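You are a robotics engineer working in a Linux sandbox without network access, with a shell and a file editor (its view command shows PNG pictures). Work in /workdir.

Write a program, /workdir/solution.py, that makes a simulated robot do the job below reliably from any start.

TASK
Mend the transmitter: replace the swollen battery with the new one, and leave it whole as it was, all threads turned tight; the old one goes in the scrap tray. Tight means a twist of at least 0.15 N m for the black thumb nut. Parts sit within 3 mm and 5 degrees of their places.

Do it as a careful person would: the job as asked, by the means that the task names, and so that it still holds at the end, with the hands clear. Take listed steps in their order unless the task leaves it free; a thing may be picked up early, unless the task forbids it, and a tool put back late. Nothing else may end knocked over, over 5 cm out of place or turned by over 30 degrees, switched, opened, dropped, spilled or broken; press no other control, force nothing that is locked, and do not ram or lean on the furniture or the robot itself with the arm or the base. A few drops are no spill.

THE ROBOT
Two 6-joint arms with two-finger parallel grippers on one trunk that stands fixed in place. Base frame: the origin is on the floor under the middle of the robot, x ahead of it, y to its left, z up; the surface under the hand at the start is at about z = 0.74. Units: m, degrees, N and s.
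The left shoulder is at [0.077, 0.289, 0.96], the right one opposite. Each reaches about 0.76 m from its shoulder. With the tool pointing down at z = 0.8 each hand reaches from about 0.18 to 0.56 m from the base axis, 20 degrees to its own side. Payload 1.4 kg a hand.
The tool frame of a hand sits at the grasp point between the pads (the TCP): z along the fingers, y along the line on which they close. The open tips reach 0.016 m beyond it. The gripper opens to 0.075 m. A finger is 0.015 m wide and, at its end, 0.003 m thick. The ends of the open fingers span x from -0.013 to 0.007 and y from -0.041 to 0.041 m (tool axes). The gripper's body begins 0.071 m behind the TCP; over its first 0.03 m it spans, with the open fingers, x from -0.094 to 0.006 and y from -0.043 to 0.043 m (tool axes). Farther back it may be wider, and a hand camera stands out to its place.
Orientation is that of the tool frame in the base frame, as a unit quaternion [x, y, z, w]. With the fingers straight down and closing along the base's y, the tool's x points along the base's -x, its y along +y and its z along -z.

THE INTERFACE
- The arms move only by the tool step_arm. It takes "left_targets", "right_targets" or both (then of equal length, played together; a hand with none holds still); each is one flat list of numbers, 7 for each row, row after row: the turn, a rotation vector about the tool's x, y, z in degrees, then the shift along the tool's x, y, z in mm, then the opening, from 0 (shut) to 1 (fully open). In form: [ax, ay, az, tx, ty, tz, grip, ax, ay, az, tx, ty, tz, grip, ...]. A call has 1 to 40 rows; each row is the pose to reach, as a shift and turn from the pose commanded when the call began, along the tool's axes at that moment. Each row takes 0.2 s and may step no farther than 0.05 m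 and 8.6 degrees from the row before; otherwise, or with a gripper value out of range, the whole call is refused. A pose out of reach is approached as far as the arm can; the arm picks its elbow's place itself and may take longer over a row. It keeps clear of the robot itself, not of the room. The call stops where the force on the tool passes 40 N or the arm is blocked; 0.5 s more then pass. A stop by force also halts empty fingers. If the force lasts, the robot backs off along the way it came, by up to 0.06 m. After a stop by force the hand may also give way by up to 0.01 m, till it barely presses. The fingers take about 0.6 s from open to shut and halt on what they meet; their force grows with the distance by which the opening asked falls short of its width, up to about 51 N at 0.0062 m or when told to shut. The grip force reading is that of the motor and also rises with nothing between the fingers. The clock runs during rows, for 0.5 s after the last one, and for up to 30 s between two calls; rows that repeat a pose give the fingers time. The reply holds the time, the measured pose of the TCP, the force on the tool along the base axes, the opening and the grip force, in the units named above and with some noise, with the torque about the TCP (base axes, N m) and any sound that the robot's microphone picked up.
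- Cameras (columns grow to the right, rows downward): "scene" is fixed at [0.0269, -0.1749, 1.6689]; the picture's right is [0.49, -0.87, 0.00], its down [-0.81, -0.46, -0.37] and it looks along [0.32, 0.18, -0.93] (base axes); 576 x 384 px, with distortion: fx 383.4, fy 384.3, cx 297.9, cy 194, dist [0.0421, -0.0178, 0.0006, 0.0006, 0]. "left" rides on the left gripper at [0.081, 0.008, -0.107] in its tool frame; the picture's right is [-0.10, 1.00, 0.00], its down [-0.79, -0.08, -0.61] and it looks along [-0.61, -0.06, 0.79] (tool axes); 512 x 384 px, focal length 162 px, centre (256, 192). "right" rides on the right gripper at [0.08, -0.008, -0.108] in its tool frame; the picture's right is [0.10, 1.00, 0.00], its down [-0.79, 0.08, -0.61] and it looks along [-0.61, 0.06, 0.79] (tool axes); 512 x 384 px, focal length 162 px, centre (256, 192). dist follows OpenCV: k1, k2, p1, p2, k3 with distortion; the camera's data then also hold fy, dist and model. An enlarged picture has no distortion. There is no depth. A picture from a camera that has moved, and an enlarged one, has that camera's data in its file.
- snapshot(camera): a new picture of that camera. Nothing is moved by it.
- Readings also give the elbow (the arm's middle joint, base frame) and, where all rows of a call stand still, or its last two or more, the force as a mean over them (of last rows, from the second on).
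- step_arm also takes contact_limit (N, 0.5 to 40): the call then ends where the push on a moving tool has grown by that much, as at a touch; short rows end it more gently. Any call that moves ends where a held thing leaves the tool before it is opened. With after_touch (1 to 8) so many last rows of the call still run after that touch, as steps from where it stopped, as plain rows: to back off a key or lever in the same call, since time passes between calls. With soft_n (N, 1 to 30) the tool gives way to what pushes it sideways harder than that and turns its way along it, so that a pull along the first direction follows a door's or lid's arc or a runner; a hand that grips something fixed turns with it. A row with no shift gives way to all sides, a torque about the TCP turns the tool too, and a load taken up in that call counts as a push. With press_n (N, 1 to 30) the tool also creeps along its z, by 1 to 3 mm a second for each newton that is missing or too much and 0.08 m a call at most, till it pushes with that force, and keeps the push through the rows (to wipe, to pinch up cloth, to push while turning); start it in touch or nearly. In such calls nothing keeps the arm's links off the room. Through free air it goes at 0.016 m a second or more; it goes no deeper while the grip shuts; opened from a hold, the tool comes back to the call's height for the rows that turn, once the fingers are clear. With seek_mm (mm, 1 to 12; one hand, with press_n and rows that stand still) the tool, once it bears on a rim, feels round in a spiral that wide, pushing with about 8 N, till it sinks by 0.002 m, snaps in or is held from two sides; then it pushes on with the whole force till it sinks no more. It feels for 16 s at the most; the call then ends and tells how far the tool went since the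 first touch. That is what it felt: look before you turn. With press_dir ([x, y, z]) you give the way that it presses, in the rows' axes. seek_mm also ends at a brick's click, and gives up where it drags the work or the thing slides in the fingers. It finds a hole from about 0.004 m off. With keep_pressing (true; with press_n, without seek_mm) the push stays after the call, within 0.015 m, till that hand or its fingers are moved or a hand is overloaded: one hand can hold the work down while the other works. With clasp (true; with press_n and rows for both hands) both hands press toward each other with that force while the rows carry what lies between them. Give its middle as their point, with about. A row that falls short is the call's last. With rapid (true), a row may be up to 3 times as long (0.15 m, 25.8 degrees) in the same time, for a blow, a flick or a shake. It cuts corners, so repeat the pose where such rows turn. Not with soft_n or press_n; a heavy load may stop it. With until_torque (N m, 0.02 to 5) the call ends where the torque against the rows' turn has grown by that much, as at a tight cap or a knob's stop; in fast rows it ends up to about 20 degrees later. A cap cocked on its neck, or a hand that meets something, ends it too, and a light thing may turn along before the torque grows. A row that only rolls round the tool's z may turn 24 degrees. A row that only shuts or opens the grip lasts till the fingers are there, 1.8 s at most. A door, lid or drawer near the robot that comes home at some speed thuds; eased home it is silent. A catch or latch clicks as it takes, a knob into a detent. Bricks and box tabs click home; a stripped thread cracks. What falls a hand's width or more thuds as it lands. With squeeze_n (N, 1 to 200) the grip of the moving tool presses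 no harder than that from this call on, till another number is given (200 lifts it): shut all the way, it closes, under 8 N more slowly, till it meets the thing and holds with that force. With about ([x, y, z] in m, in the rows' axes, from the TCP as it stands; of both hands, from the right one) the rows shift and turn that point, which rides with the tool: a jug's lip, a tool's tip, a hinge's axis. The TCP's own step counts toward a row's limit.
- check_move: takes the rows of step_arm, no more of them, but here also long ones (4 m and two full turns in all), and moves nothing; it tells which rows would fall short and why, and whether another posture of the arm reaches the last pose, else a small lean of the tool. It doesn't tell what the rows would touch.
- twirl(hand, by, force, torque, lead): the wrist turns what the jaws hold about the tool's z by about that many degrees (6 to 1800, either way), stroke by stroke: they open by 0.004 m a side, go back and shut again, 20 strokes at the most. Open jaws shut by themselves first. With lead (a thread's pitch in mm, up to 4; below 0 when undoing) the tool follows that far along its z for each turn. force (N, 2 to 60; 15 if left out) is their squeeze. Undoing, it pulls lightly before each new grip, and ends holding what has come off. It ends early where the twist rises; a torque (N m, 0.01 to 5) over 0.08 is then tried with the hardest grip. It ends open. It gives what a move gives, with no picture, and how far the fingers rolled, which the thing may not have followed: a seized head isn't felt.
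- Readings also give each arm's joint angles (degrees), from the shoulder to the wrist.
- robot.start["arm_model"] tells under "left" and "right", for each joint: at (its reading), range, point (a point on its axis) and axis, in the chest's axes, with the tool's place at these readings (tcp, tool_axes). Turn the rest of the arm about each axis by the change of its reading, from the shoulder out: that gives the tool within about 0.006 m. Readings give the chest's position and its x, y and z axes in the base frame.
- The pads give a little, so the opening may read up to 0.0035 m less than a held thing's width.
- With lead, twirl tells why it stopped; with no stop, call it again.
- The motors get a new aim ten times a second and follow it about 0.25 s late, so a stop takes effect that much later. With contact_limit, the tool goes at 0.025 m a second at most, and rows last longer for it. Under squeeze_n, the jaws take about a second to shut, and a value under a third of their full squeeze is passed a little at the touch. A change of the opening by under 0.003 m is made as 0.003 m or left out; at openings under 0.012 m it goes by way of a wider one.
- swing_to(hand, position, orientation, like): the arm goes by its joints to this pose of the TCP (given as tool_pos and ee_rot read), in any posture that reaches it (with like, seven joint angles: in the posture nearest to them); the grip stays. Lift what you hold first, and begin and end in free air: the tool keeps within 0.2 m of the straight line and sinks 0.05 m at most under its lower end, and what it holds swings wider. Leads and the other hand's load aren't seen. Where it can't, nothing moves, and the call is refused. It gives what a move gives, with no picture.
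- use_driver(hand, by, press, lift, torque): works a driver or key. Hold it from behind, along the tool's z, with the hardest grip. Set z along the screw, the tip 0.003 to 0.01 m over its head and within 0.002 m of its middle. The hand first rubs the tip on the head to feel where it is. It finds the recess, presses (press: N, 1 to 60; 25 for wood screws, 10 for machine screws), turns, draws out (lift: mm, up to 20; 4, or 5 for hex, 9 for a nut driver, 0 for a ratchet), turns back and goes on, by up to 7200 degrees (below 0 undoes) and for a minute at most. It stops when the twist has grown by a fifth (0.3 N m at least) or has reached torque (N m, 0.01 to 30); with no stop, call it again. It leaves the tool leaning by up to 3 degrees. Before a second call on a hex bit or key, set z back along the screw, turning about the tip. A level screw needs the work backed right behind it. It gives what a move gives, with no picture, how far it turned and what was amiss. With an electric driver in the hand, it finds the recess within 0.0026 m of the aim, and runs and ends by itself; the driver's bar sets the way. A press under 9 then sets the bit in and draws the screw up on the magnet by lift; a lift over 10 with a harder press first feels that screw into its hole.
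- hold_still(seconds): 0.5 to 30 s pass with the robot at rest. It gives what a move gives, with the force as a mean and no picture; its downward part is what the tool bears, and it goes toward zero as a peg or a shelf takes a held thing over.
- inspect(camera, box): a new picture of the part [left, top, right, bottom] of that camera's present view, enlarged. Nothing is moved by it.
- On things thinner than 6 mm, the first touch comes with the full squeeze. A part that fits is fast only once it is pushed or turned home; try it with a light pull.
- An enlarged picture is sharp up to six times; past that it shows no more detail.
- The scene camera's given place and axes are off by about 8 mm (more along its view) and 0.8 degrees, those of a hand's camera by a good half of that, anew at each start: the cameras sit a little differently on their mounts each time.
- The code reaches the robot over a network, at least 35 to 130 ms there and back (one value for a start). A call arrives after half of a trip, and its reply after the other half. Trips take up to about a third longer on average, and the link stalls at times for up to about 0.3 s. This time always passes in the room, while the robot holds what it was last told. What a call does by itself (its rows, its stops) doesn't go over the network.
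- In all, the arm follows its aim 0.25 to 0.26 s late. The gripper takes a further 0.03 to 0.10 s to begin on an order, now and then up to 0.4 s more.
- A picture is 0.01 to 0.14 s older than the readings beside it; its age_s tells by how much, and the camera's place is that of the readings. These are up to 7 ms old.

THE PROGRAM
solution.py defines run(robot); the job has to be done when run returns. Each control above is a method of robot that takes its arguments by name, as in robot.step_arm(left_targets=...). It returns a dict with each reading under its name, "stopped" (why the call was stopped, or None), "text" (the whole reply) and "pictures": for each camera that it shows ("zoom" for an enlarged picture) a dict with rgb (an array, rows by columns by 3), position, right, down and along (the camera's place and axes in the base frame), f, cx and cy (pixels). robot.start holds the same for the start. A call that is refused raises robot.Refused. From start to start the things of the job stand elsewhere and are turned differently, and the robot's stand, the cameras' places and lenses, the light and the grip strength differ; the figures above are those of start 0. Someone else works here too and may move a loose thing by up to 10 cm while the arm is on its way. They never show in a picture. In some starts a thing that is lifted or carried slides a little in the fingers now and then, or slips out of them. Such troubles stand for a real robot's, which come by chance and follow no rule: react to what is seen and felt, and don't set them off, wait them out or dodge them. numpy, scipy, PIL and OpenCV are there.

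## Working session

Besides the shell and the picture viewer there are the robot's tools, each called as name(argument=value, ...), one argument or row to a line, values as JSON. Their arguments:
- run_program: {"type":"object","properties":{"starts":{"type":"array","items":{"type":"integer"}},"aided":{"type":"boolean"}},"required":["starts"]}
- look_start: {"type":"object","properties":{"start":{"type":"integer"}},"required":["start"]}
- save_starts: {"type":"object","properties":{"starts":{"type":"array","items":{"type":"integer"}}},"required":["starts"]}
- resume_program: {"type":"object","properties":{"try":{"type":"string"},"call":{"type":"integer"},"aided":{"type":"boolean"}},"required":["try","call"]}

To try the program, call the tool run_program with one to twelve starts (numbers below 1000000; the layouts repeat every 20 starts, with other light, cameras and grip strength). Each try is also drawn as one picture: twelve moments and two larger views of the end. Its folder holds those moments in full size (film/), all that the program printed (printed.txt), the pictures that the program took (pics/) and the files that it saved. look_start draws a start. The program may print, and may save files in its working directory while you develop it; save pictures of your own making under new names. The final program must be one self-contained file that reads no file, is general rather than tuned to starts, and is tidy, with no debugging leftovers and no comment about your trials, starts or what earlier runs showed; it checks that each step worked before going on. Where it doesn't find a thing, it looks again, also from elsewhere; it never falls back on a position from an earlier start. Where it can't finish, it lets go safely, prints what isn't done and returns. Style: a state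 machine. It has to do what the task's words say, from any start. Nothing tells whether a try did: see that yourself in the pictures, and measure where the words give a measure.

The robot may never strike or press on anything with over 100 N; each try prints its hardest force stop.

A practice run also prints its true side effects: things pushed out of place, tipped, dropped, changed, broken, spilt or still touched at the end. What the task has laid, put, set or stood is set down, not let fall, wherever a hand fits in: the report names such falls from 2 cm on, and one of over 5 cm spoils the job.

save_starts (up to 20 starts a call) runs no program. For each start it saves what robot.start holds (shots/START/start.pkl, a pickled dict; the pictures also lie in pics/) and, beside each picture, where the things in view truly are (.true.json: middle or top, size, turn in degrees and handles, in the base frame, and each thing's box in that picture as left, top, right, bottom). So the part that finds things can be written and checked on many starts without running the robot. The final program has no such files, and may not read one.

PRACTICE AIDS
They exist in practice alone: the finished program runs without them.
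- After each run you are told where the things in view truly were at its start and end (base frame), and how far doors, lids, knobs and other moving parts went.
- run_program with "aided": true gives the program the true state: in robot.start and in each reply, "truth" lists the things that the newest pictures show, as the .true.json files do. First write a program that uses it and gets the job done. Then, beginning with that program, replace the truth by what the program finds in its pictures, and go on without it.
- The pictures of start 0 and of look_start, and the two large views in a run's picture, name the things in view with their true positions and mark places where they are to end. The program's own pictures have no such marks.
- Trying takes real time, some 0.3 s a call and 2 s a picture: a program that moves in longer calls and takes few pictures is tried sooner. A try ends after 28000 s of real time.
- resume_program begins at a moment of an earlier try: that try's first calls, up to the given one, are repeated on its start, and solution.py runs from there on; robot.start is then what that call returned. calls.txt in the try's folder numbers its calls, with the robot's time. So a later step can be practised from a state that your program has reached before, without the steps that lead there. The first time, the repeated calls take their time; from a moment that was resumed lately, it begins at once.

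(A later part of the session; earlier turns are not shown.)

```bash
cd /workdir && sed -n 420,810p src/job.py
```

```text
    def recover(self):
        """Get clear of the work, and see how things stand."""
        arm, part, lost = self.active, self.part, self.active.has_lost_load()
        if lost:
            part.place, part.pose, arm.load = 'loose', flat(*(arm.tool @ arm.held)[:2, 3], TABLE), None
        if not arm.load:
            arm.open(min(OPEN, max(arm.grip, arm.width + 12, 50 * lost)))
        arm.move(arm.drawn_in(raised(arm.tool, max(0, CRUISE - arm.tool[2, 3]))[None])[0], 10)
        if self.worker is None:
            return self.prepare
        if arm.load:
            self.to, self.targets = 'table', self.goals(arm, part, 'table')
            return self.carry
        if lost:
            self.search(arm, part)
        else:
            self.overlook(self.worker)
        return self.plan

    # Fetching a part.

    def plan(self):
        self.errands += 1
        if self.errands > 60 or (not self.to_do() and self.home is None):
            return self.finish
        if not self.to_do():
            self.bench = self.home
            moved = gap(self.body.pose, self.home) > 30 or abs(yaw_of(inv(self.home) @ self.body.pose)) > 15
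            return self.slide if moved else self.finish
        if gap(self.body.pose, self.bench) > 45:
            return self.arrange
        self.part, to = self.to_do()[0]
        self.arm, self.grip, self.to, self.targets = self.choose(self.part, to)
        self.route = None
        return self.approach

    def approach(self):
        arm, part, before = self.arm, self.part, self.part.pose
        self.use(arm)
        arm.grip = part.opening
        arm.travel(arm.drawn_in((part.pose @ self.grip @ back(part.size[2] + 25))[None])[0], CRUISE)
        thing = self.body if part.place == 'seat' else part
        if not self.look(arm, thing, 30):
            self.search(arm, thing)
            return self.plan
        if gap(before, part.pose) > 25 or arm.spare(part.pose @ self.grip) < 4:
            return self.plan
        if part.place == 'seat' and isinstance(part, Nut):
            arm.move(part.pose @ self.grip @ back(5), 10)
            return self.screw if self.to == 'seat' else self.unscrew
        if part.place == 'seat' and part.snaps:
            return self.regrip if self.to == 'seat' else self.pry if part.fast else self.pick
        return self.pick

    def reach(self, arm, thing, grip, above, ground=None):
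        """Lower the open fingers round a thing from that far above, to the ground if its height is given, and shut them."""
        self.failed.append(thing.pose @ grip)
        arm.move(thing.pose @ grip @ back(above + 4), 12)
        self.see(arm, self.body if thing.place == 'seat' else thing)
        goal = thing.pose @ grip
        arm.settle(goal @ back(above + 4), 1.5)
        if ground is not None:
            goal = raised(goal, ground + 4 - apply(grip, (0, 0, TIPS))[2])
        arm.move(goal, 6)
        arm.settle(goal, 1.2)
        if ground is not None and not arm.touch_down(12):
            raise Trouble(f'the fingers meet no ground beside the {thing.name}')
        arm.shut(thing)
        self.failed.pop()

    def take(self, T):
        """Note that the fingers hold the part, which is at T."""
        arm, part = self.arm, self.part
        arm.load, arm.held, part.place, part.fast = part, inv(arm.tool) @ T, 'hand', False

    def pick(self):
        arm, part = self.arm, self.part
        if isinstance(part, Round):
            self.reach(arm, part, self.grip, part.size[2], 0)
            self.take(arm.tool @ inv(self.grip))
            self.see_load(arm, (5, 1, 0.3, 1, 1, 0.1))
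        else:
            self.reach(arm, part, self.grip, part.size[2])
            self.take(part.pose)
        return self.lift

    def lift(self):
        arm, part = self.arm, self.part
        host = self.inside(arm.tool @ arm.held)
        arm.move(raised(arm.tool, part.entry + 8), 4)
        self.see_load(arm)
        if host is self.body and part.snaps:
            self.see(arm, self.body, 6)
            if self.offset(arm.tool @ arm.held)[2, 3] < 4:
                arm.touch_down(40)
                arm.load, part.place, part.fast = None, 'seat', True
                raise Trouble(f'the {part.name} sticks in the housing')
        return self.carry

    def pry(self):
        """Lever a part out of its push fit: the fingertips bear on the transmitter, so that it stays down."""
        arm, part = self.arm, self.part
        self.reach(arm, part, self.grip @ pose(None, (5, 0, 0)), part.size[2], part.ground)
        start, held = arm.tool, inv(arm.tool) @ part.pose
        for tilt in (3, 7, 12, 18):
            if 'pop' not in arm.heard:
                arm.move(start @ pose(None, (-5, 0, 0)) @ pose(turn([0, -tilt, 0])) @ pose(None, (5, 0, 0)), push=down(3))
        if 'pop' not in arm.heard:
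            raise Trouble(f'the {part.name} does not come out')
        arm.move(raised(arm.tool, 5))
        self.take(flat(*(arm.tool @ held)[:3, 3], yaw_of(part.pose)))
        return self.lift

    def stroke(self, way):
        """The joints for one turn of the hand on the nut, corrected by a look at both ends and the middle."""
        arm, nut, routes = self.arm, self.part, []
        yaws = arm.bearing(nut.pose) + way * STROKE

        def poses(yaws):
            return flat(*nut.pose[:3, 3], yaws) @ grasp(0, 0, 5, 0)

        for k in (12, 6, 0):
            arm.go(arm.route(poses(np.linspace(arm.spin(), yaws[k], 8))), learn=0.3, rapid=True)
            self.see(arm, self.body, 6)
            routes.append(arm.route(poses(yaws)))
        weights = [np.interp(np.arange(13), (0, 6, 12), row) for row in np.eye(3)[::-1]]
        return list(np.einsum('rk,rkj->kj', weights, routes))

    def grip_nut(self, way):
        """Take the nut at the start of a stroke. The stroke is measured anew when the nut has strayed from it."""
        arm, nut = self.arm, self.part
        if self.route is not None:
            arm.go(self.route[::-1][np.abs(np.array(self.route)[::-1, 5] - arm.q[5]).argmin():], rapid=True)
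            self.see(arm, self.body, 6)
            trace('stray', gap(arm.true(arm.forward(self.route[0])), nut.pose), gap(arm.tool, nut.pose))
        if self.route is None or gap(arm.true(arm.forward(self.route[0])), nut.pose) > 2.5:
            self.route = self.stroke(way)
        if gap(arm.tool, nut.pose) > 2.5:
            arm.settle(arm.true(arm.forward(self.route[0])), 2)
        arm.shut(nut)

    def unscrew(self):
        """One stroke. From the turn on where the thread may end, a light lift tells whether the nut is free."""
        arm, nut = self.arm, self.part
        self.grip_nut(1)
        start = arm.spin()
        whole = arm.send(arm.aims_for(self.route[1:]), rapid=True)
        nut.turned += arm.spin() - start
        if whole and nut.turned > nut.full_turn:
            self.see(arm, self.body, 6)
            low = arm.tool[2, 3]
            arm.move(raised(arm.tool, 6), 3)
            self.see(arm, self.body, 6)
            rise = arm.tool[2, 3] - low
            trace('rise', rise)
            if rise > 3:
                nut.turned = nut.full_turn
                self.take(raised(nut.pose, nut.sunk + rise))
                return self.lift
            arm.go(self.route[-1:])
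        arm.open(nut.opening)
        if nut.turned > 2 * nut.full_turn:
            raise Trouble('the nut does not come off')
        return self.unscrew

    # Delivering it.

    def carry(self):
        arm, part = self.arm, self.part
        self.use(arm)
        poses, costs = self.targets
        if self.to == 'table' and part.spot is not None and self.puts(arm, part, 'table', (part.spot, 0), inv(arm.held)) < np.inf:
            poses, costs = part.spot[None], np.zeros(1)
        costs = self.puts(arm, part, self.to, (poses, costs), inv(arm.held)) + np.abs(arm.joints_for(poses @ inv(arm.held))[:, 5] - arm.q[5]) / 40
        if costs.min(initial=np.inf) == np.inf:
            raise Trouble(f'the {part.name} cannot be brought to the {self.to} in this grasp')
        self.goal = poses[costs.argmin()].copy()
        above = self.goal @ pose(None, part.lead_in) if self.to == 'seat' else raised(self.goal, 35)
        arm.travel(arm.drawn_in((above @ inv(arm.held))[None])[0], CRUISE)
        self.see_load(arm)
        host = {'seat': self.body, 'tray': self.tray}.get(self.to)
        if host:
            before = host.pose
            if not self.look(arm, host, 30):
                self.search(arm, host)
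            if gap(before, host.pose) > 25 or self.active is not arm or gap(arm.tool @ arm.held, above) > 100:
                self.targets = self.goals(arm, part, self.to)
                return self.carry
        return self.insert if self.to == 'seat' else self.set_down

    def set_down(self):
        arm, part = self.arm, self.part
        if self.to == 'tray':
            self.goal[:2, 3] = self.tray.pose[:2, 3]
        arm.move(raised(self.goal, 7) @ inv(arm.held), 10)
        if not arm.touch_down(30):
            raise Trouble(f'the {part.name} meets no ground')
        trace('ground', (arm.tool @ arm.held)[2, 3] - self.goal[2, 3])
        if (arm.tool @ arm.held)[2, 3] > self.goal[2, 3] + (15 if self.to == 'tray' else 10):
            self.top.block(apply(self.goal, part.dots()))
            part.spot = None
            raise Trouble(f'something lies under the {part.name}')
        return self.release

    def offset(self, T):
        """The part's pose T in the frame of its seat; a round part may be turned any way."""
        T = inv(self.body.pose @ self.part.seat) @ T
        return T @ flat(0, 0, 0, -yaw_of(T)) if isinstance(self.part, Round) else T

    def above_seat(self, height):
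        """The tool's pose that holds the load at that height over its seat."""
        arm, seat = self.arm, self.body.pose @ self.part.seat
        yaw = yaw_of(inv(seat) @ arm.tool @ arm.held) if isinstance(self.part, Round) else 0
        return seat @ flat(0, 0, height, yaw) @ inv(arm.held)

    def heights(self):
        """How high the load's keys are over the level at which they engage."""
        return apply(self.offset(self.arm.tool @ self.arm.held), self.part.keys)[:, 2] - self.part.entry

    def misses(self, q):
        """Where the load's keys would pass that level in a dip from the joints q, counted from their marks."""
        arm, part = self.arm, self.part
        high, low = (apply(self.offset(arm.true(arm.forward(q + (0, dip, 0, 0, 0, 0))) @ arm.held), part.keys) for dip in (0, 0.5))
        return (high + (low - high) * (high[:, 2:] - part.entry) / (high - low)[:, 2:] - part.keys)[:, :2]

    def align(self, bias):
        """Bring the load just over its seat. The last millimetres are the wrist's, a joint at a time where that will do."""
        arm, part = self.arm, self.part
        for _ in range(14):
            if not self.track(arm):
                self.see(arm, self.body, 10)
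            miss, heights = self.misses(arm.q) - bias, self.heights()
            trace('align', self.offset(arm.tool @ arm.held), 'miss', miss.ravel(), 'h', heights)
            if np.abs(miss).max() > 4 or tilt_of(self.offset(arm.tool @ arm.held)) > 1.6 or not 0.4 < heights.min() / part.hover < 1.8:
                arm.move(self.above_seat(part.entry + part.hover), 6, learn=0.3)
                arm.creep(np.zeros(6))
            elif np.linalg.norm(miss, axis=1).max() < part.play:
                return
            else:
                steps = np.diag([0.1, 0.1, 0.4]) @ np.eye(6)[3:]
                effects = np.array([(self.misses(arm.q + step) - bias - miss).ravel() for step in steps])
                shares = np.linalg.lstsq(effects.T, -miss.ravel(), rcond=None)[0]
                gains = np.abs(shares) * np.abs(effects).max(1)
                arm.creep(0.7 * (shares * (gains >= min(0.6 * part.play, gains.max()))) @ steps)
        if np.abs(self.misses(arm.q)).max() > 6:
            raise Trouble(f'the {part.name} cannot be brought over its seat')

    def insert(self):
        """Dip the load at its seat till it goes in; each new attempt aims a little differently."""
        arm, part = self.arm, self.part
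        arm.move(self.above_seat(part.entry + 10), 10, learn=0.3)
        for attempt in range(10):
            if not self.see_load(arm):
                raise Trouble(f'the {part.name} is not made out in the fingers')
            self.align(turn([0, 0, 137.5 * attempt])[:2, 0] * 0.45 * np.sqrt(max(0, attempt - 1)))
            trace_look(self)
            arm.dip(self.heights().max() + 3.5)
            self.see_load(arm)
            self.track(arm)
            trace('dipped', self.offset(arm.tool @ arm.held), self.heights())
            trace_look(self)
            if self.heights().max() < -1 and np.abs(self.misses(arm.q)).max() < 5:
                arm.move(self.above_seat(max(part.entry - 6, part.sunk + 1)), 3)
                for _ in range(3):
                    arm.touch_down(part.entry + 3)
                    self.track(arm)
                    trace('sunk', self.offset(arm.tool @ arm.held))
                    trace_look(self)
                    if self.offset(arm.tool @ arm.held)[2, 3] < part.sunk + part.slack:
                        return self.press if part.snaps else self.release
            arm.move(raised(arm.tool, part.hover - self.heights().min()), 4)
            arm.creep(np.zeros(6))
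        raise Trouble(f'the {part.name} does not go in')

    def regrip(self):
        """Take hold anew of a part that lies in its seat but has not snapped."""
        self.reach(self.arm, self.part, raised(self.grip, 3), self.part.size[2])
        self.take(self.part.pose)
        return self.press

    def press(self):
        """Push a part home, harder each time, till its snap is heard."""
        arm, part = self.arm, self.part
        for force in part.forces:
            if 'snap' not in arm.heard:
                arm.press(force)
                trace_look(self)
        part.presses += 1
        part.fast = 'snap' in arm.heard or part.presses > 3
        self.failed += [arm.tool] * (not part.fast)
        return self.release

    def release(self):
        arm, part = self.arm, self.part
        part.pose, arm.load, part.spot = arm.tool @ arm.held, None, None
        if part.lie and tilt_of(part.pose) > 45:
            part.pose = flat(*(part.pose @ inv(part.righting))[:3, 3])
            part.lay(part.lie - 90)
        arm.open(part.opening)
        part.place = 'seat' if part.fast else 'loose'
        arm.move(arm.tool @ back(part.size[2] + 12), 10)
        if not part.fast:
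            self.review(part)
        return self.plan

    def seating(self, part, expected):
        """How high over its seat the camera finds a part; infinite if it is not in line with it."""
        arm, seat = self.arm, self.body.pose @ part.seat
        seen, quality = self.measure(arm, part, raised(seat, expected), (2, 2, 2, 1, 1, part.doubt[5]), 3)
        if quality < SURE:
            return np.inf
        off, eye = inv(seat) @ arm.eye @ seen, (inv(seat) @ arm.eye)[:3, 3]
        place, ray = off[:3, 3], off[:3, 3] - eye
        if part.size[0] < 30:    # the distance of a small thing is unsure, its direction is not
            place, off = place - ray * (place[:2] @ ray[:2]) / (ray[:2] @ ray[:2]), off @ flat(0, 0, 0, -yaw_of(off))
        trace('seating', part.name, place, turn_of(off))
        trace_truth(part.name[-5:])
        return place[2] if np.linalg.norm(place[:2]) < 3 and np.linalg.norm(turn_of(off)) < 4 else np.inf

    def review(self, part):
        """Look where a part has come to lie, and name its place."""
        arm, body = self.arm, self.body
        if self.inside(part.pose) is body:
            relative = inv(body.pose) @ part.pose
            if part is not body.plate:
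                self.see(arm, body)
            part.pose = body.pose @ relative
            if abs(self.seating(part, part.sunk) - part.sunk) < part.slack:
                part.place, part.pose = 'seat', body.pose @ part.seat
                part.fast = not part.snaps and not isinstance(part, Nut)
                if part is body.board and body.pad.fast and self.seating(body.pad, 0) > body.pad.slack:
                    body.pad.place, body.pad.fast = 'loose', False
                return
        self.see(arm, part, 6)
        if self.inside(part.pose) is self.tray:
            part.place = 'tray'

    def screw(self):
        """One quick stroke, as long as the thread has that much left."""
        arm, nut = self.arm, self.part
        if nut.turned < np.ptp(STROKE) + 100:
            return self.tighten
        self.grip_nut(-1)
        start = arm.spin()
        whole = arm.send(arm.aims_for(self.route[1:], down(2)), rapid=True, until_torque=0.18)
        nut.turned += arm.spin() - start
        trace('screwed', nut.turned, arm.twist())
        bears = not whole or arm.twist() > 0.18
        arm.open(nut.opening)
        return self.tighten if bears else self.screw

    def tighten(self):
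        """One slow stroke, in shorter steps once the nut bears, till the wrist feels it tight."""
        arm, nut = self.arm, self.part
        self.grip_nut(-1)
        start, route, k, twists = arm.spin(), np.array(self.route).T, 0, [0, 0]
        while k < len(STROKE) - 1 and np.mean(twists[-2:]) < TIGHT:
            k += 1 if twists[-1] < 0.1 else 0.3
            if not arm.send(arm.aims_for([np.array([np.interp(k, range(len(STROKE)), joint) for joint in route])], down(3))):
                break
            twists.append(arm.twist())
        nut.turned += arm.spin() - start
        trace('twists', nut.turned, [float(t) for t in twists], arm.width)
        arm.open(nut.opening)
        if np.mean(twists[-2:]) >= TIGHT:
            return self.check_nut
        if nut.turned < -nut.full_turn:
            nut.turned = nut.full_turn
            raise Trouble('the nut does not get tight')
        return self.screw

    def check_nut(self):
        """A tight nut must be down on the plate, and the plate down on the housing."""
        arm, nut = self.arm, self.part
        arm.move(arm.tool @ back(20), 10)
        self.see(arm, self.body, 6)
        if self.seating(nut, 0) > 3:
            raise Trouble('the nut is not down on the plate')
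        nut.fast = True
        if nut.turned > 700:
            self.body.new.fast = False
            raise Trouble('the plate stands too high, so the transmitter is opened again')
        nut.turned = 0
        return self.plan


def run(robot):
    job = Job(robot)
    job.run(job.prepare)
```

```bash
cd /workdir && cat src/dbg.py x/inject.py x/knobs.py x/stop.py show.sh states.sh t/sub.py t/base.py
```

```text
import io, base64, traceback, pickle, time
np.set_printoptions(precision=1, suppress=True, linewidth=220)
RESUME = None; PAD = 1300
class Dev:
    robot = None; n = 0; truth = []; logs = []
def fmt(x):
    if isinstance(x, np.ndarray) and x.shape == (4, 4): return f'[{x[0,3]:.1f} {x[1,3]:.1f} {x[2,3]:.1f} y{yaw_of(x):.1f} t{min(tilt_of(x),180-tilt_of(x)):.1f}]'
    if isinstance(x, (float, np.floating)): return f'{x:.2f}'
    return str(x)
def trace(*a):
    print(f'{Dev.robot.calls if Dev.robot else 0:4d}', *[fmt(x) for x in a])
def trace_move(a):
    r = a.reply
    print(f'{Dev.robot.calls:4d}     . {a.side[0]} t{r["time_s"]:.0f}', fmt(a.tool), 'F', np.array(r[a.side + '_ft_force']), 'Mz', r[a.side + '_wrist_torque'][2], f'w{a.width:.1f}', 'lead', np.array2string(a.aim - a.q, precision=2))
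def overlay(view, shape, T, covers, text=''):
    k = 1 if view.size[0] > 600 else 1.5
    im = cv2.resize(view.rgb, None, fx=k, fy=k, interpolation=cv2.INTER_CUBIC)[..., ::-1].copy()
    seen = shape.seen_from(inv(T)[:3, 3])
    i, uv, n = edges_in(view, seen, T, covers)
    if len(i):
        off, st = match(view, uv, n, seen.contrasts[i], 3)
        for p, o, s in zip(uv, off, st):
            cv2.circle(im, tuple(np.round(((p + 0.5) * k - 0.5) * 8).astype(int)), 9, (0, 255, 0) if abs(o) < 1.3 and s > 3 else (0, 0, 255), -1, cv2.LINE_AA, 3)
    cv2.putText(im, text, (5, im.shape[0] - 8), 0, 0.7, (0, 255, 255), 2)
    return im
def trace_fit(arm, name, view, shape, guess, T, covers, quality):
    d = inv(guess) @ T
    trace('   fit', name, f'q={quality:.2f}', 'd', d[:3, 3], turn_of(d), 'at', arm.eye @ T, 'lean', turn_of(arm.lean), f'lift {arm.lift:.1f}')
    tag = f'fit_{Dev.robot.calls:04d}_{name.replace(" ", "")}'
    cv2.imwrite(tag + '.jpg', overlay(view, shape, T, covers, f'{name} {quality:.2f}'))
    Dev.logs.append(dict(call=Dev.robot.calls, name=name, rgb=cv2.imencode('.png', view.rgb)[1], f=view.f, centre=view.centre, guess=guess, T=T, covers=covers, quality=quality, tool=arm.tool, mount=arm.mount))
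def trace_truth(*names):
    H = [t for t in Dev.truth if t['name'] == 'transmitter housing']
    S = flat(*(1000 * np.array(H[0]['centre'][:2])), 740, H[0]['yaw']) @ flat(0, -37.5, 0) if H else None
    for t in Dev.truth:
        if 'centre' in t and any(n in t['name'] for n in names):
            c = 1000 * np.array(t['centre'])
            if H and len(names) == 1 and np.abs(apply(inv(S), c)[:2]).max() > 100: continue
            print('        truth', t['name'], c, 'yaw', t['yaw'], 'tilt', t['tilt'], *(('rel', apply(inv(S), c)) if H else ()))
class Proxy:
    def __init__(self, r): self.r = r; self.start = r.start; self.Refused = r.Refused; self.calls = 0; self.t = 0
    def __getattr__(self, name):
        f = getattr(self.r, name)
        def g(**k):
            self.calls += 1; out = f(**k); self.t = out.get('time_s', self.t)
            if out.get('truth'): Dev.truth = out['truth']
            extra = [l for l in out['text'].split('\n') if l and not l.startswith(('left_', 'right_', 'chest', 'time', 'left joints', 'right joints', 'stops so'))]
            if extra and name not in ('snapshot', 'inspect'): print(f'{self.calls:4d}  ##', name, extra)
            return out
        return g
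def trace_state(job, state):
    robot = Dev.robot
    print(f'{robot.calls:4d} == {state.__name__} t={robot.t:.0f} cpu={time.process_time():.0f}', getattr(job.part, 'name', ''), job.to)
    class P(pickle.Pickler):
        def persistent_id(self, o):
            if o is robot: return 'robot'
            if isinstance(o, type) and globals().get(o.__name__) is o: return o.__name__
    for a in job.arms: a.reply = {k: v for k, v in a.reply.items() if k not in ('pictures', 'truth')}
    with open(f'ck_{robot.calls:04d}_{state.__name__}.pkl', 'wb') as f: P(f).dump((job, state.__name__))
    if STOP and STOP(job, state.__name__): raise SystemExit
STOP = None
def run(robot):
    Dev.robot = p = Proxy(robot); Dev.truth = robot.start.get('truth') or []
    try:
        if RESUME:
            class U(pickle.Unpickler):
                def persistent_load(self, k): return p if k == 'robot' else globals()[k]
            p.calls = RESUME[0]
            job, name = U(io.BytesIO(zlib.decompress(base64.b64decode(RESUME[1])))).load()
            job.run(getattr(job, START or name))
        else:
            job = Job(p); job.run(job.prepare)
    except SystemExit: print('STOPPED')
    except Exception: print(traceback.format_exc())
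    finally:
        pickle.dump(Dev.logs, open('log.pkl', 'wb'))
        print(' ' * PAD)
import zlib
START = None
def trace_survey(job, views):
    for t in (job.body, job.tray, job.body.new): trace('FOUND', t.name, t.pose)
    pickle.dump([(a.side, a.true(read) @ a.mount, cv2.imencode('.png', v.rgb)[1], a.covers()) for a, read, v in views], open('survey.pkl', 'wb'))
    cv2.imwrite('map.png', draw_map(job))
def draw_map(job, k=4):
    top = job.top
    im = np.zeros(top.bare.shape + (3,), np.uint8) + 60
    im[top.to_edge > 0] = (150, 110, 80); im[top.bare] = (220, 160, 110); im[top.white] = (200, 200, 200); im[top.to_tall == 0] = (200, 100, 220)
    im = cv2.resize(im[::-1, ::-1].copy(), None, fx=k, fy=k, interpolation=cv2.INTER_NEAREST)
    px = lambda P: np.c_[(805 - P[:, 1]) * k / 10, (995 - P[:, 0]) * k / 10].round().astype(np.int32)
    for t in (job.body, job.tray, *job.body.parts):
        for T, c in ((t.pose if t.place in ('loose', 'tray') else None, (0, 0, 0)), (t.spot, (0, 255, 255))):
            if T is not None: cv2.polylines(im, [px(apply(T, t.corners()[:4]))], True, c)
    return im
def trace_map(job): cv2.imwrite(f'map_{Dev.robot.calls:04d}.png', draw_map(job))
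def trace_look(job):
    if Dev.truth:
        job.arm.picture(); trace_truth(job.part.name.split()[0] if 'batt' in job.part.name else job.part.name[-5:])
def trace_error(e):
    if not isinstance(e, Trouble): print(traceback.format_exc())
import random
class Inj:
    p_drop = 0.3; p_move = 0.3; rng = None; drops = 0; most = 99
def _rng(arm):
    if Inj.rng is None: Inj.rng = random.Random(str(arm.robot.start['text']) + str(arm.robot.calls))
    return Inj.rng
_travel, _play, _approach = Arm.travel, Arm.play, Job.approach
def travel(self, goal, height):
    self.drop = self.load is not None and Inj.drops < Inj.most and not self.load.lie and _rng(self).random() < (Inj.p_drop.get(self.load.name, 0) if isinstance(Inj.p_drop, dict) else Inj.p_drop)
    _travel(self, goal, height)
def play(self, aims, **options):
    if getattr(self, 'drop', False):
        self.drop = False; Inj.drops += 1
        k = _rng(self).randrange(0, max(1, len(aims) - 2)); aims = aims[:k + 3]
        trace('INJECT drop', self.load.name, k)
        self.send(aims, [0] * k + [self.width + 6] * (len(aims) - k))
        self.send([self.aim] * 4, [0] * 4)
        self.picture(); trace_truth(self.load.name.split()[-1], '-')
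        raise Trouble(f'the {self.load.name} has left the fingers')
    _play(self, aims, **options)
def approach(self):
    part, r = self.part, _rng(self.arm)
    if part.place == 'loose' and not part.lie and not self.inside(part.pose) and not getattr(part, 'shifted', 0) and r.random() < Inj.p_move:
        for _ in range(30):
            T = pose(None, turn([0, 0, r.uniform(0, 360)])[:, 0] * r.uniform(60, 100)) @ part.pose @ flat(0, 0, 0, r.uniform(-30, 30) * (len(part.yaws) > 1))
            if self.strain(self.arm, T @ self.grip, part) < np.inf and self.crowding(part, T) < np.inf:
                trace('INJECT move', part.name, part.pose, T); part.pose = T; part.shifted = 1
                break
    return _approach(self)
Arm.travel, Arm.play, Job.approach = travel, play, approach
STOP = lambda job, name: job.troubles >= 4 + Inj.drops or job.errands > 50
Inj.p_drop = 0.55; Inj.most = 3; Inj.p_move = 0.5; PAD = 2500
def to_do(self):
    K = self.body.knobs
    if all(k.place == 'loose' and not k.lie and not self.inside(k.pose) for k in K): self.back = True
    e = [(k, 'table') for k in K if k.lie]
    if not getattr(self, 'back', False): return e + [(k, 'table') for k in K if k.place == 'seat' or self.inside(k.pose)]
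    return e + [(k, 'seat') for k in K if not k.fast]
Job.to_do = to_do
STOP = lambda job, name: job.troubles >= 4 or job.errands > 30
#!/bin/bash
# show.sh run_dir from to [width]: compact log
awk -v a=$2 -v b=$3 '{ if ($1 ~ /^[0-9]+$/) n=$1; if (n>=a && n<=b) print }' /workdir/runs/$1/printed.txt | sed -E 's/ +/ /g; s/ lead \[.*//; s/ lean \[.*//; s/\[ /[/g' | cut -c1-${4:-130}
#!/bin/bash
# states.sh run_prefix: errands and troubles
for d in /workdir/runs/$1*; do echo "--- $(basename $d)"; grep -E "== (approach|slide|report|finish)|^[A-Za-z_ ]+: |Error|##" $d/printed.txt | grep -v -E "heard: (pop|snap)'\]|twist|torque" | sed -E 's/ cpu=[0-9]+//; s/== approach //; s/ +/ /g; s/(stick|thumb|face|screen|key) //; s/ battery//' | cut -c1-${2:-110} | awk '/^ ?[0-9]+ t=/{printf "%s;", $0; next} {print "\n   " $0}'; echo; done
def sub(f, a, b, n=1):
    s = open(f).read()
    assert s.count(a) >= 1, (f, a)
    assert n == 0 or s.count(a) == n, (f, a, s.count(a))
    open(f, 'w').write(s.replace(a, b))
G, S, A, J, T, D = ('/workdir/src/%s.py' % n for n in ('geo', 'see', 'arm', 'job', 'things', 'dbg'))
import sys; sys.path.insert(0,'/workdir/src')
import builtins
src=''.join(l for f in ('geo','see','arm','things','job','dbg') if __import__('os').path.exists(f'/workdir/src/{f}.py') for l in open(f'/workdir/src/{f}.py') if not l.startswith(('from geo ','from see ','from arm ','from things ')))
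exec(compile(src,'all','exec'))
def sheet(ims,cols,w,path='/workdir/m.png'):
    ims=[cv2.resize(i,(w,w*3//4),interpolation=cv2.INTER_AREA) for i in ims]
    while len(ims)%cols: ims.append(ims[0]*0)
    cv2.imwrite(path,np.vstack([np.hstack(ims[i:i+cols]) for i in range(0,len(ims),cols)]))
def logged(e):
    v=View.__new__(View); v.rgb=cv2.imdecode(e['rgb'],1); v.f=e['f']; v.centre=e['centre']; v.size=np.array(v.rgb.shape[1::-1]); v.blurs={}
    return v
import json,glob
def things(k):
    out={}
    for f in sorted(glob.glob(f'/workdir/shots/{k%20}/pics/*.true.json')):
        d=json.load(open(f)); d=d if isinstance(d,list) else d.get('things',d)
        for t in d: out.setdefault(t['name'],t)
    return out
def true_pose(k,name):
    d=things(k).get(name)
    return d and flat(d['centre'][0]*1000,d['centre'][1]*1000,740,d['yaw'])
```

```bash
cd /workdir && ls runs | tail -12 && for d in runs/028*; do echo "--- $d"; grep -A3 "INJECT drop" $d/printed.txt | grep -E "INJECT drop" | tr '\n' ';'; echo; grep -E "truth stick knob.*tilt (8[0-9]|9[0-9]|1[0-9][0-9])" $d/printed.txt | head -3 | cut -c1-140; done; ls t
```

```text
027_start4
027_start5
027_start7
027_start9
028_start0
028_start1
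028_start13
028_start14
028_start15
028_start3
028_start6
028_start8
--- runs/028_start0
  66 INJECT drop stick knob 9;
--- runs/028_start1
  39 INJECT drop stick knob 9;  59 INJECT drop stick knob 14;
--- runs/028_start13
  64 INJECT drop stick knob 11; 141 INJECT drop stick knob 3;
--- runs/028_start14
  45 INJECT drop stick knob 10;  67 INJECT drop stick knob 9;
--- runs/028_start15
 163 INJECT drop stick knob 4;
--- runs/028_start3
  96 INJECT drop stick knob 10;
--- runs/028_start6
  57 INJECT drop stick knob 6;  77 INJECT drop stick knob 1;
--- runs/028_start8
  68 INJECT drop stick knob 7; 441 INJECT drop stick knob 2; 466 INJECT drop stick knob 1;
base.py
sub.py
t1.py
t10.py
t11.py
t12.py
t13.py
t14.py
t2.py
t20.py
t21.py
t3.py
t4.py
t6.py
t7.py
t8.py
t9.py
x_survey.py
```

```bash
cd /workdir && for d in runs/028*; do echo "--- $d"; grep -E -A40 "INJECT drop" $d/printed.txt | grep -E "INJECT|truth|fit stick" | sed -E 's/ +/ /g; s/ lean .*//' | cut -c1-130 | awk '/INJECT/{n=0} n++<7'; done | head -120
```

```text
--- runs/028_start0
 66 INJECT drop stick knob 9
 truth blue stick knob [480. 345. 749.] yaw 4.0 tilt 0 rel [-158.8 274.5 9. ]
 truth blue stick knob [385. 153. 749.] yaw -52.0 tilt 0 rel [-65.9 81.4 9. ]
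 73 fit stick knob q=0.99 d [ 0.7 0.6 -0.9] [-0. -0.1 0. ] at [378.3 157.3 739.1 y0.0 t0.1]
 75 fit stick knob q=0.93 d [10.4 1. 0.6] [ 0. -0.2 -0. ] at [388.6 158.3 739.7 y-0.0 t0.2]
 77 fit stick knob q=0.95 d [0.8 1.4 0.7] [ 0. -0. 0.] at [389.4 159.6 740.4 y-0.0 t0.2]
--- runs/028_start1
 39 INJECT drop stick knob 9
 truth blue stick knob [281. 360. 749.] yaw 69.0 tilt 180 rel [-29. -96.7 9. ]
 truth blue stick knob [314. 221. 790.] yaw -129.0 tilt 0 rel [58.2 16.4 50. ]
 46 fit stick knob q=0.71 d [-0.2 0. 0.2] [ 0. -0. 0.] at [276.2 361.7 740.2 y0.0 t0.0]
 46 fit stick knob q=0.38 d [-2.8 -0.8 0.7] [ -0. 0. -156.3] at [273.6 360.9 740.7 y-156.3 t0.0]
 58 fit stick knob q=0.80 d [ 0.1 -0.4 0. ] [ 0. -0. -0.] at [316.5 219.1 806.3 y-130.4 t0.0]
 59 INJECT drop stick knob 14
 truth blue stick knob [281. 360. 749.] yaw 69.0 tilt 180 rel [-29. -96.7 9. ]
 truth blue stick knob [506. 318. 752.] yaw -41.0 tilt 83 rel [-138. 104.6 12. ]
 66 fit stick knob q=0.45 d [ -2.7 -9.9 -15.3] [-0.1 -0.1 3. ] at [503.9 309.8 724.7 y3.0 t0.1]
 66 fit stick knob q=0.83 d [-0.1 -0.1 0.1] [ -0.3 -0.1 -115.3] at [506.5 319.6 740.1 y-115.3 t0.3]
 68 fit stick knob q=0.86 d [-0.6 1.1 -2.1] [-0. -0.5 -0.2] at [507.7 319.7 738.0 y-115.5 t0.8]
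 70 fit stick knob q=0.77 d [-0.1 -0.2 0.7] [ 0. -0. -0.7] at [507.6 319.8 738.7 y-116.2 t0.8]
--- runs/028_start13
 64 INJECT drop stick knob 11
 truth blue stick knob [521. 250. 749.] yaw -93.0 tilt 0 rel [-102.5 180.6 9. ]
 truth blue stick knob [514. 186. 749.] yaw -92.0 tilt 0 rel [-38.1 180.3 9. ]
 71 fit stick knob q=0.99 d [-1.7 -2.4 0.5] [-0.1 0. 0. ] at [512.9 196.8 740.5 y-0.0 t0.1]
 71 INJECT move stick knob [518.1 259.9 741.2 y-90.0 t0.2] [559.5 319.0 741.2 y-90.0 t0.2]
 74 fit stick knob q=0.00 d [-26.9 -11.5 3.6] [-0. 0. -0.] at [548.0 345.9 744.8 y-90.0 t0.2]
 75 fit stick knob q=0.89 d [ 66.9 -24.5 1.6] [-0. 0. -0.] at [535.0 252.1 742.6 y-90.0 t0.2]
 77 fit stick knob q=0.98 d [-1.9 -7.8 2.3] [ 0.1 -0. 0. ] at [527.3 254.0 744.9 y-90.0 t0.3]
 79 fit stick knob q=1.00 d [-1. -2. -0.] [ 0.1 -0. 0. ] at [525.2 255.0 744.8 y-90.0 t0.4]
 86 fit stick knob q=0.86 d [0.7 0. 0. ] [ 0. -0. -0.] at [526.9 254.5 744.0 y-89.8 t0.8]
 88 fit stick knob q=0.94 d [ 0.1 -0. 0. ] [ 0. -0. -0.] at [526.3 254.0 762.2 y-89.9 t0.9]
 141 INJECT drop stick knob 3
 truth blue stick knob [353. 223. 790.] yaw -93.0 tilt 0 rel [-58.1 16.3 50. ]
 truth blue stick knob [511. 187. 749.] yaw -92.0 tilt 0 rel [-38.8 177.2 9. ]
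 148 fit stick knob q=1.00 d [-0.1 -0.1 1.2] [-0. -0. 0.] at [511.2 193.8 741.2 y0.0 t0.0]
 150 fit stick knob q=0.98 d [ 3.6 -0.6 -0.3] [ 0. -0. -0.] at [514.8 193.3 740.9 y-0.0 t0.0]
 152 fit stick knob q=1.00 d [-0.5 -1.9 -0.6] [-0. 0.1 0. ] at [514.3 191.3 740.3 y0.0 t0.1]
 162 fit stick knob q=0.87 d [-0. 2.2 0. ] [-0.1 -0. -3. ] at [513.9 193.7 740.4 y-3.0 t0.8]
--- runs/028_start14
 45 INJECT drop stick knob 10
 truth blue stick knob [354. 345. 749.] yaw -145.0 tilt 0 rel [ 72.6 -116.3 9. ]
 truth blue stick knob [455. 258. 790.] yaw -137.0 tilt 0 rel [58.1 16.2 50. ]
 52 fit stick knob q=0.98 d [-0.1 -0.5 1.2] [-0. 0. 0.] at [350.5 341.0 741.2 y0.0 t0.0]
 66 fit stick knob q=0.86 d [-0.1 0.5 0.1] [-0.1 -0. -0. ] at [452.4 254.1 805.0 y-141.0 t0.1]
 67 INJECT drop stick knob 9
 truth blue stick knob [354. 345. 749.] yaw -145.0 tilt 0 rel [ 72.6 -116.3 9. ]
 truth blue stick knob [444. 102. 749.] yaw -145.0 tilt 0 rel [172.5 122.8 9. ]
 74 fit stick knob q=1.00 d [-1. -1.2 2.4] [-0.1 -0. -0. ] at [442.0 97.7 742.4 y-0.0 t0.1]
 76 fit stick knob q=0.97 d [2.9 5.7 0.6] [ 0.1 -0. 0. ] at [353.5 346.7 741.8 y0.0 t0.1]
 78 fit stick knob q=1.00 d [-0.6 0.6 0. ] [ 0.1 -0. -0. ] at [352.8 347.3 741.8 y0.0 t0.2]
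 86 fit stick knob q=0.65 d [ 1.4 -0.1 0. ] [ 0. 0. -0.] at [353.0 349.2 741.0 y0.2 t0.6]
--- runs/028_start15
 163 INJECT drop stick knob 4
 truth blue stick knob [366. 102. 790.] yaw -117.0 tilt 0 rel [-58.2 16.5 50. ]
 truth blue stick knob [383. 257. 749.] yaw 31.0 tilt 0 rel [-212.1 41.6 9. ]
 170 fit stick knob q=1.00 d [-0.1 -0.5 1.1] [ 0.1 -0.1 -0. ] at [383.5 250.7 741.1 y-0.0 t0.1]
 172 fit stick knob q=1.00 d [-2.4 1.5 -3.5] [-0. -0.1 0. ] at [381.1 252.3 737.6 y-0.0 t0.2]
 174 fit stick knob q=1.00 d [ 0.6 -1.2 -1.1] [ 0.1 -0.1 0. ] at [381.7 251.0 736.6 y-0.0 t0.3]
 184 fit stick knob q=0.86 d [ 1.2 -0.5 0. ] [ 0.1 0. -0. ] at [381.6 250.3 735.5 y-0.1 t0.4]
--- runs/028_start3
 96 INJECT drop stick knob 10
 truth blue stick knob [428. 239. 788.] yaw 161.0 tilt 180 rel [-79.2 -19.8 48. ]
 truth blue stick knob [338. 465. 749.] yaw -80.0 tilt 0 rel [ -59.2 -262.3 9. ]
 103 fit stick knob q=0.81 d [ 0.4 5.2 19.9] [-0. -0. -0.] at [429.5 224.0 759.9 y-0.0 t0.0]
 103 fit stick knob q=0.81 d [-1.1 -0.8 -9. ] [ 0. -0. -0.] at [429.4 223.9 759.0 y-0.0 t0.0]
 103 fit stick knob q=0.37 d [ 0.5 5.9 19.6] [ 0. -0. 79.7] at [429.6 224.8 759.6 y79.7 t0.0]
 103 fit stick knob q=0.40 d [-0.3 2.5 4.1] [ 0.1 0.1 -89.2] at [430.2 227.1 772.1 y-89.2 t0.1]
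--- runs/028_start6
 57 INJECT drop stick knob 6
 truth blue stick knob [392. 355. 749.] yaw -74.0 tilt 0 rel [-184.5 -69.9 9. ]
 truth blue stick knob [412. 99. 790.] yaw -105.0 tilt 0 rel [57.6 15.7 50. ]
 64 fit stick knob q=0.99 d [-0.5 -0.3 0.8] [ 0. -0. -0.] at [401.8 351.5 740.8 y-0.0 t0.1]
 76 fit stick knob q=0.84 d [-0.1 0.1 0.2] [-0. 0. 0.] at [407.2 96.8 802.0 y-111.4 t0.4]
 77 INJECT drop stick knob 1
 truth blue stick knob [392. 355. 749.] yaw -74.0 tilt 0 rel [-184.5 -69.9 9. ]
 truth blue stick knob [397. 110. 791.] yaw -115.0 tilt 83 rel [50.9 -1.7 51. ]
 84 fit stick knob q=0.51 d [0.5 1.4 0.2] [-0. 0. -3.] at [401.5 127.3 740.2 y-3.0 t0.0]
 84 fit stick knob q=0.45 d [ 4.6 11.1 -23.3] [-0. 0. 0.] at [400.3 125.4 744.7 y0.0 t0.0]
 84 fit stick knob q=0.90 d [ -6. -13. 33.2] [ -0.5 0.2 142.6] at [395.0 112.9 773.2 y142.6 t0.4]
 84 fit stick knob q=0.89 d [-1.2 -2.2 6.9] [ -0.2 0.1 143.4] at [394.5 112.1 774.9 y143.4 t0.1]
--- runs/028_start8
 68 INJECT drop stick knob 7
 truth blue stick knob [298. 278. 749.] yaw -59.0 tilt 0 rel [-116.6 -106.1 9. ]
 truth blue stick knob [420. 217. 791.] yaw -32.0 tilt 83 rel [-43.2 8.9 51. ]
 75 fit stick knob q=0.44 d [-0.5 1.1 2.7] [ 0. 0. -3.] at [446.8 218.5 742.7 y-3.0 t0.0]
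 75 fit stick knob q=0.41 d [ 4.7 -1.8 -10. ] [-0. 0. 3.] at [437.2 220.1 758.0 y3.0 t0.0]
 75 fit stick knob q=0.61 d [-1.5 1.1 7.7] [ 0. -0. 165.1] at [445.8 218.5 747.7 y165.1 t0.0]
 75 fit stick knob q=0.79 d [-4.3 2. 9.1] [ 0.8 -0.9 79.5] at [428.2 223.9 777.1 y79.5 t1.1]
 441 INJECT drop stick knob 2
 truth blue stick knob [426. 232. 790.] yaw -80.0 tilt 0 rel [-57.5 16.4 50. ]
 truth blue stick knob [451. 105. 788.] yaw -41.0 tilt 180 rel [71.4 28. 48. ]
 448 fit stick knob q=0.42 d [17. 3.2 28.5] [-0. -0. 0.] at [441.8 104.6 768.5 y0.0 t0.0]
 448 fit stick knob q=0.63 d [ 8.5 1.2 11.9] [ 0.1 -0. 3. ] at [445.6 105.0 779.9 y3.0 t0.1]
 448 fit stick knob q=0.43 d [3.2 0.3 8.2] [ -0.2 0. 175.3] at [427.9 101.7 748.2 y175.3 t0.2]
 448 fit stick knob q=0.45 d [9.7 2. 8.7] [ 0. -0.1 11.5] at [446.8 105.7 776.7 y11.5 t0.1]
 466 INJECT drop stick knob 1
 truth blue stick knob [426. 233. 790.] yaw -79.0 tilt 0 rel [-58. 16.4 50. ]
 truth blue stick knob [454. 99. 788.] yaw -52.0 tilt 180 rel [78.4 27.9 48. ]
 473 fit stick knob q=0.53 d [ 1.2 6.3 19.4] [ 0. -0. -3.] at [450.4 88.3 759.4 y-3.0 t0.0]
 473 fit stick knob q=0.66 d [ 0.2 4.5 11.5] [ 0. 0.1 -3. ] at [451.4 101.4 779.5 y-3.0 t0.1]
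 473 fit stick knob q=0.49 d [ -1.6 -13. -12.8] [ 0.1 -0.2 77.5] at [447.6 69.0 727.2 y77.5 t0.2]
 473 fit stick knob q=0.53 d [0.1 2.5 3.8] [ 0.1 0.1 -94.2] at [451.4 99.4 771.8 y-94.2 t0.2]
```

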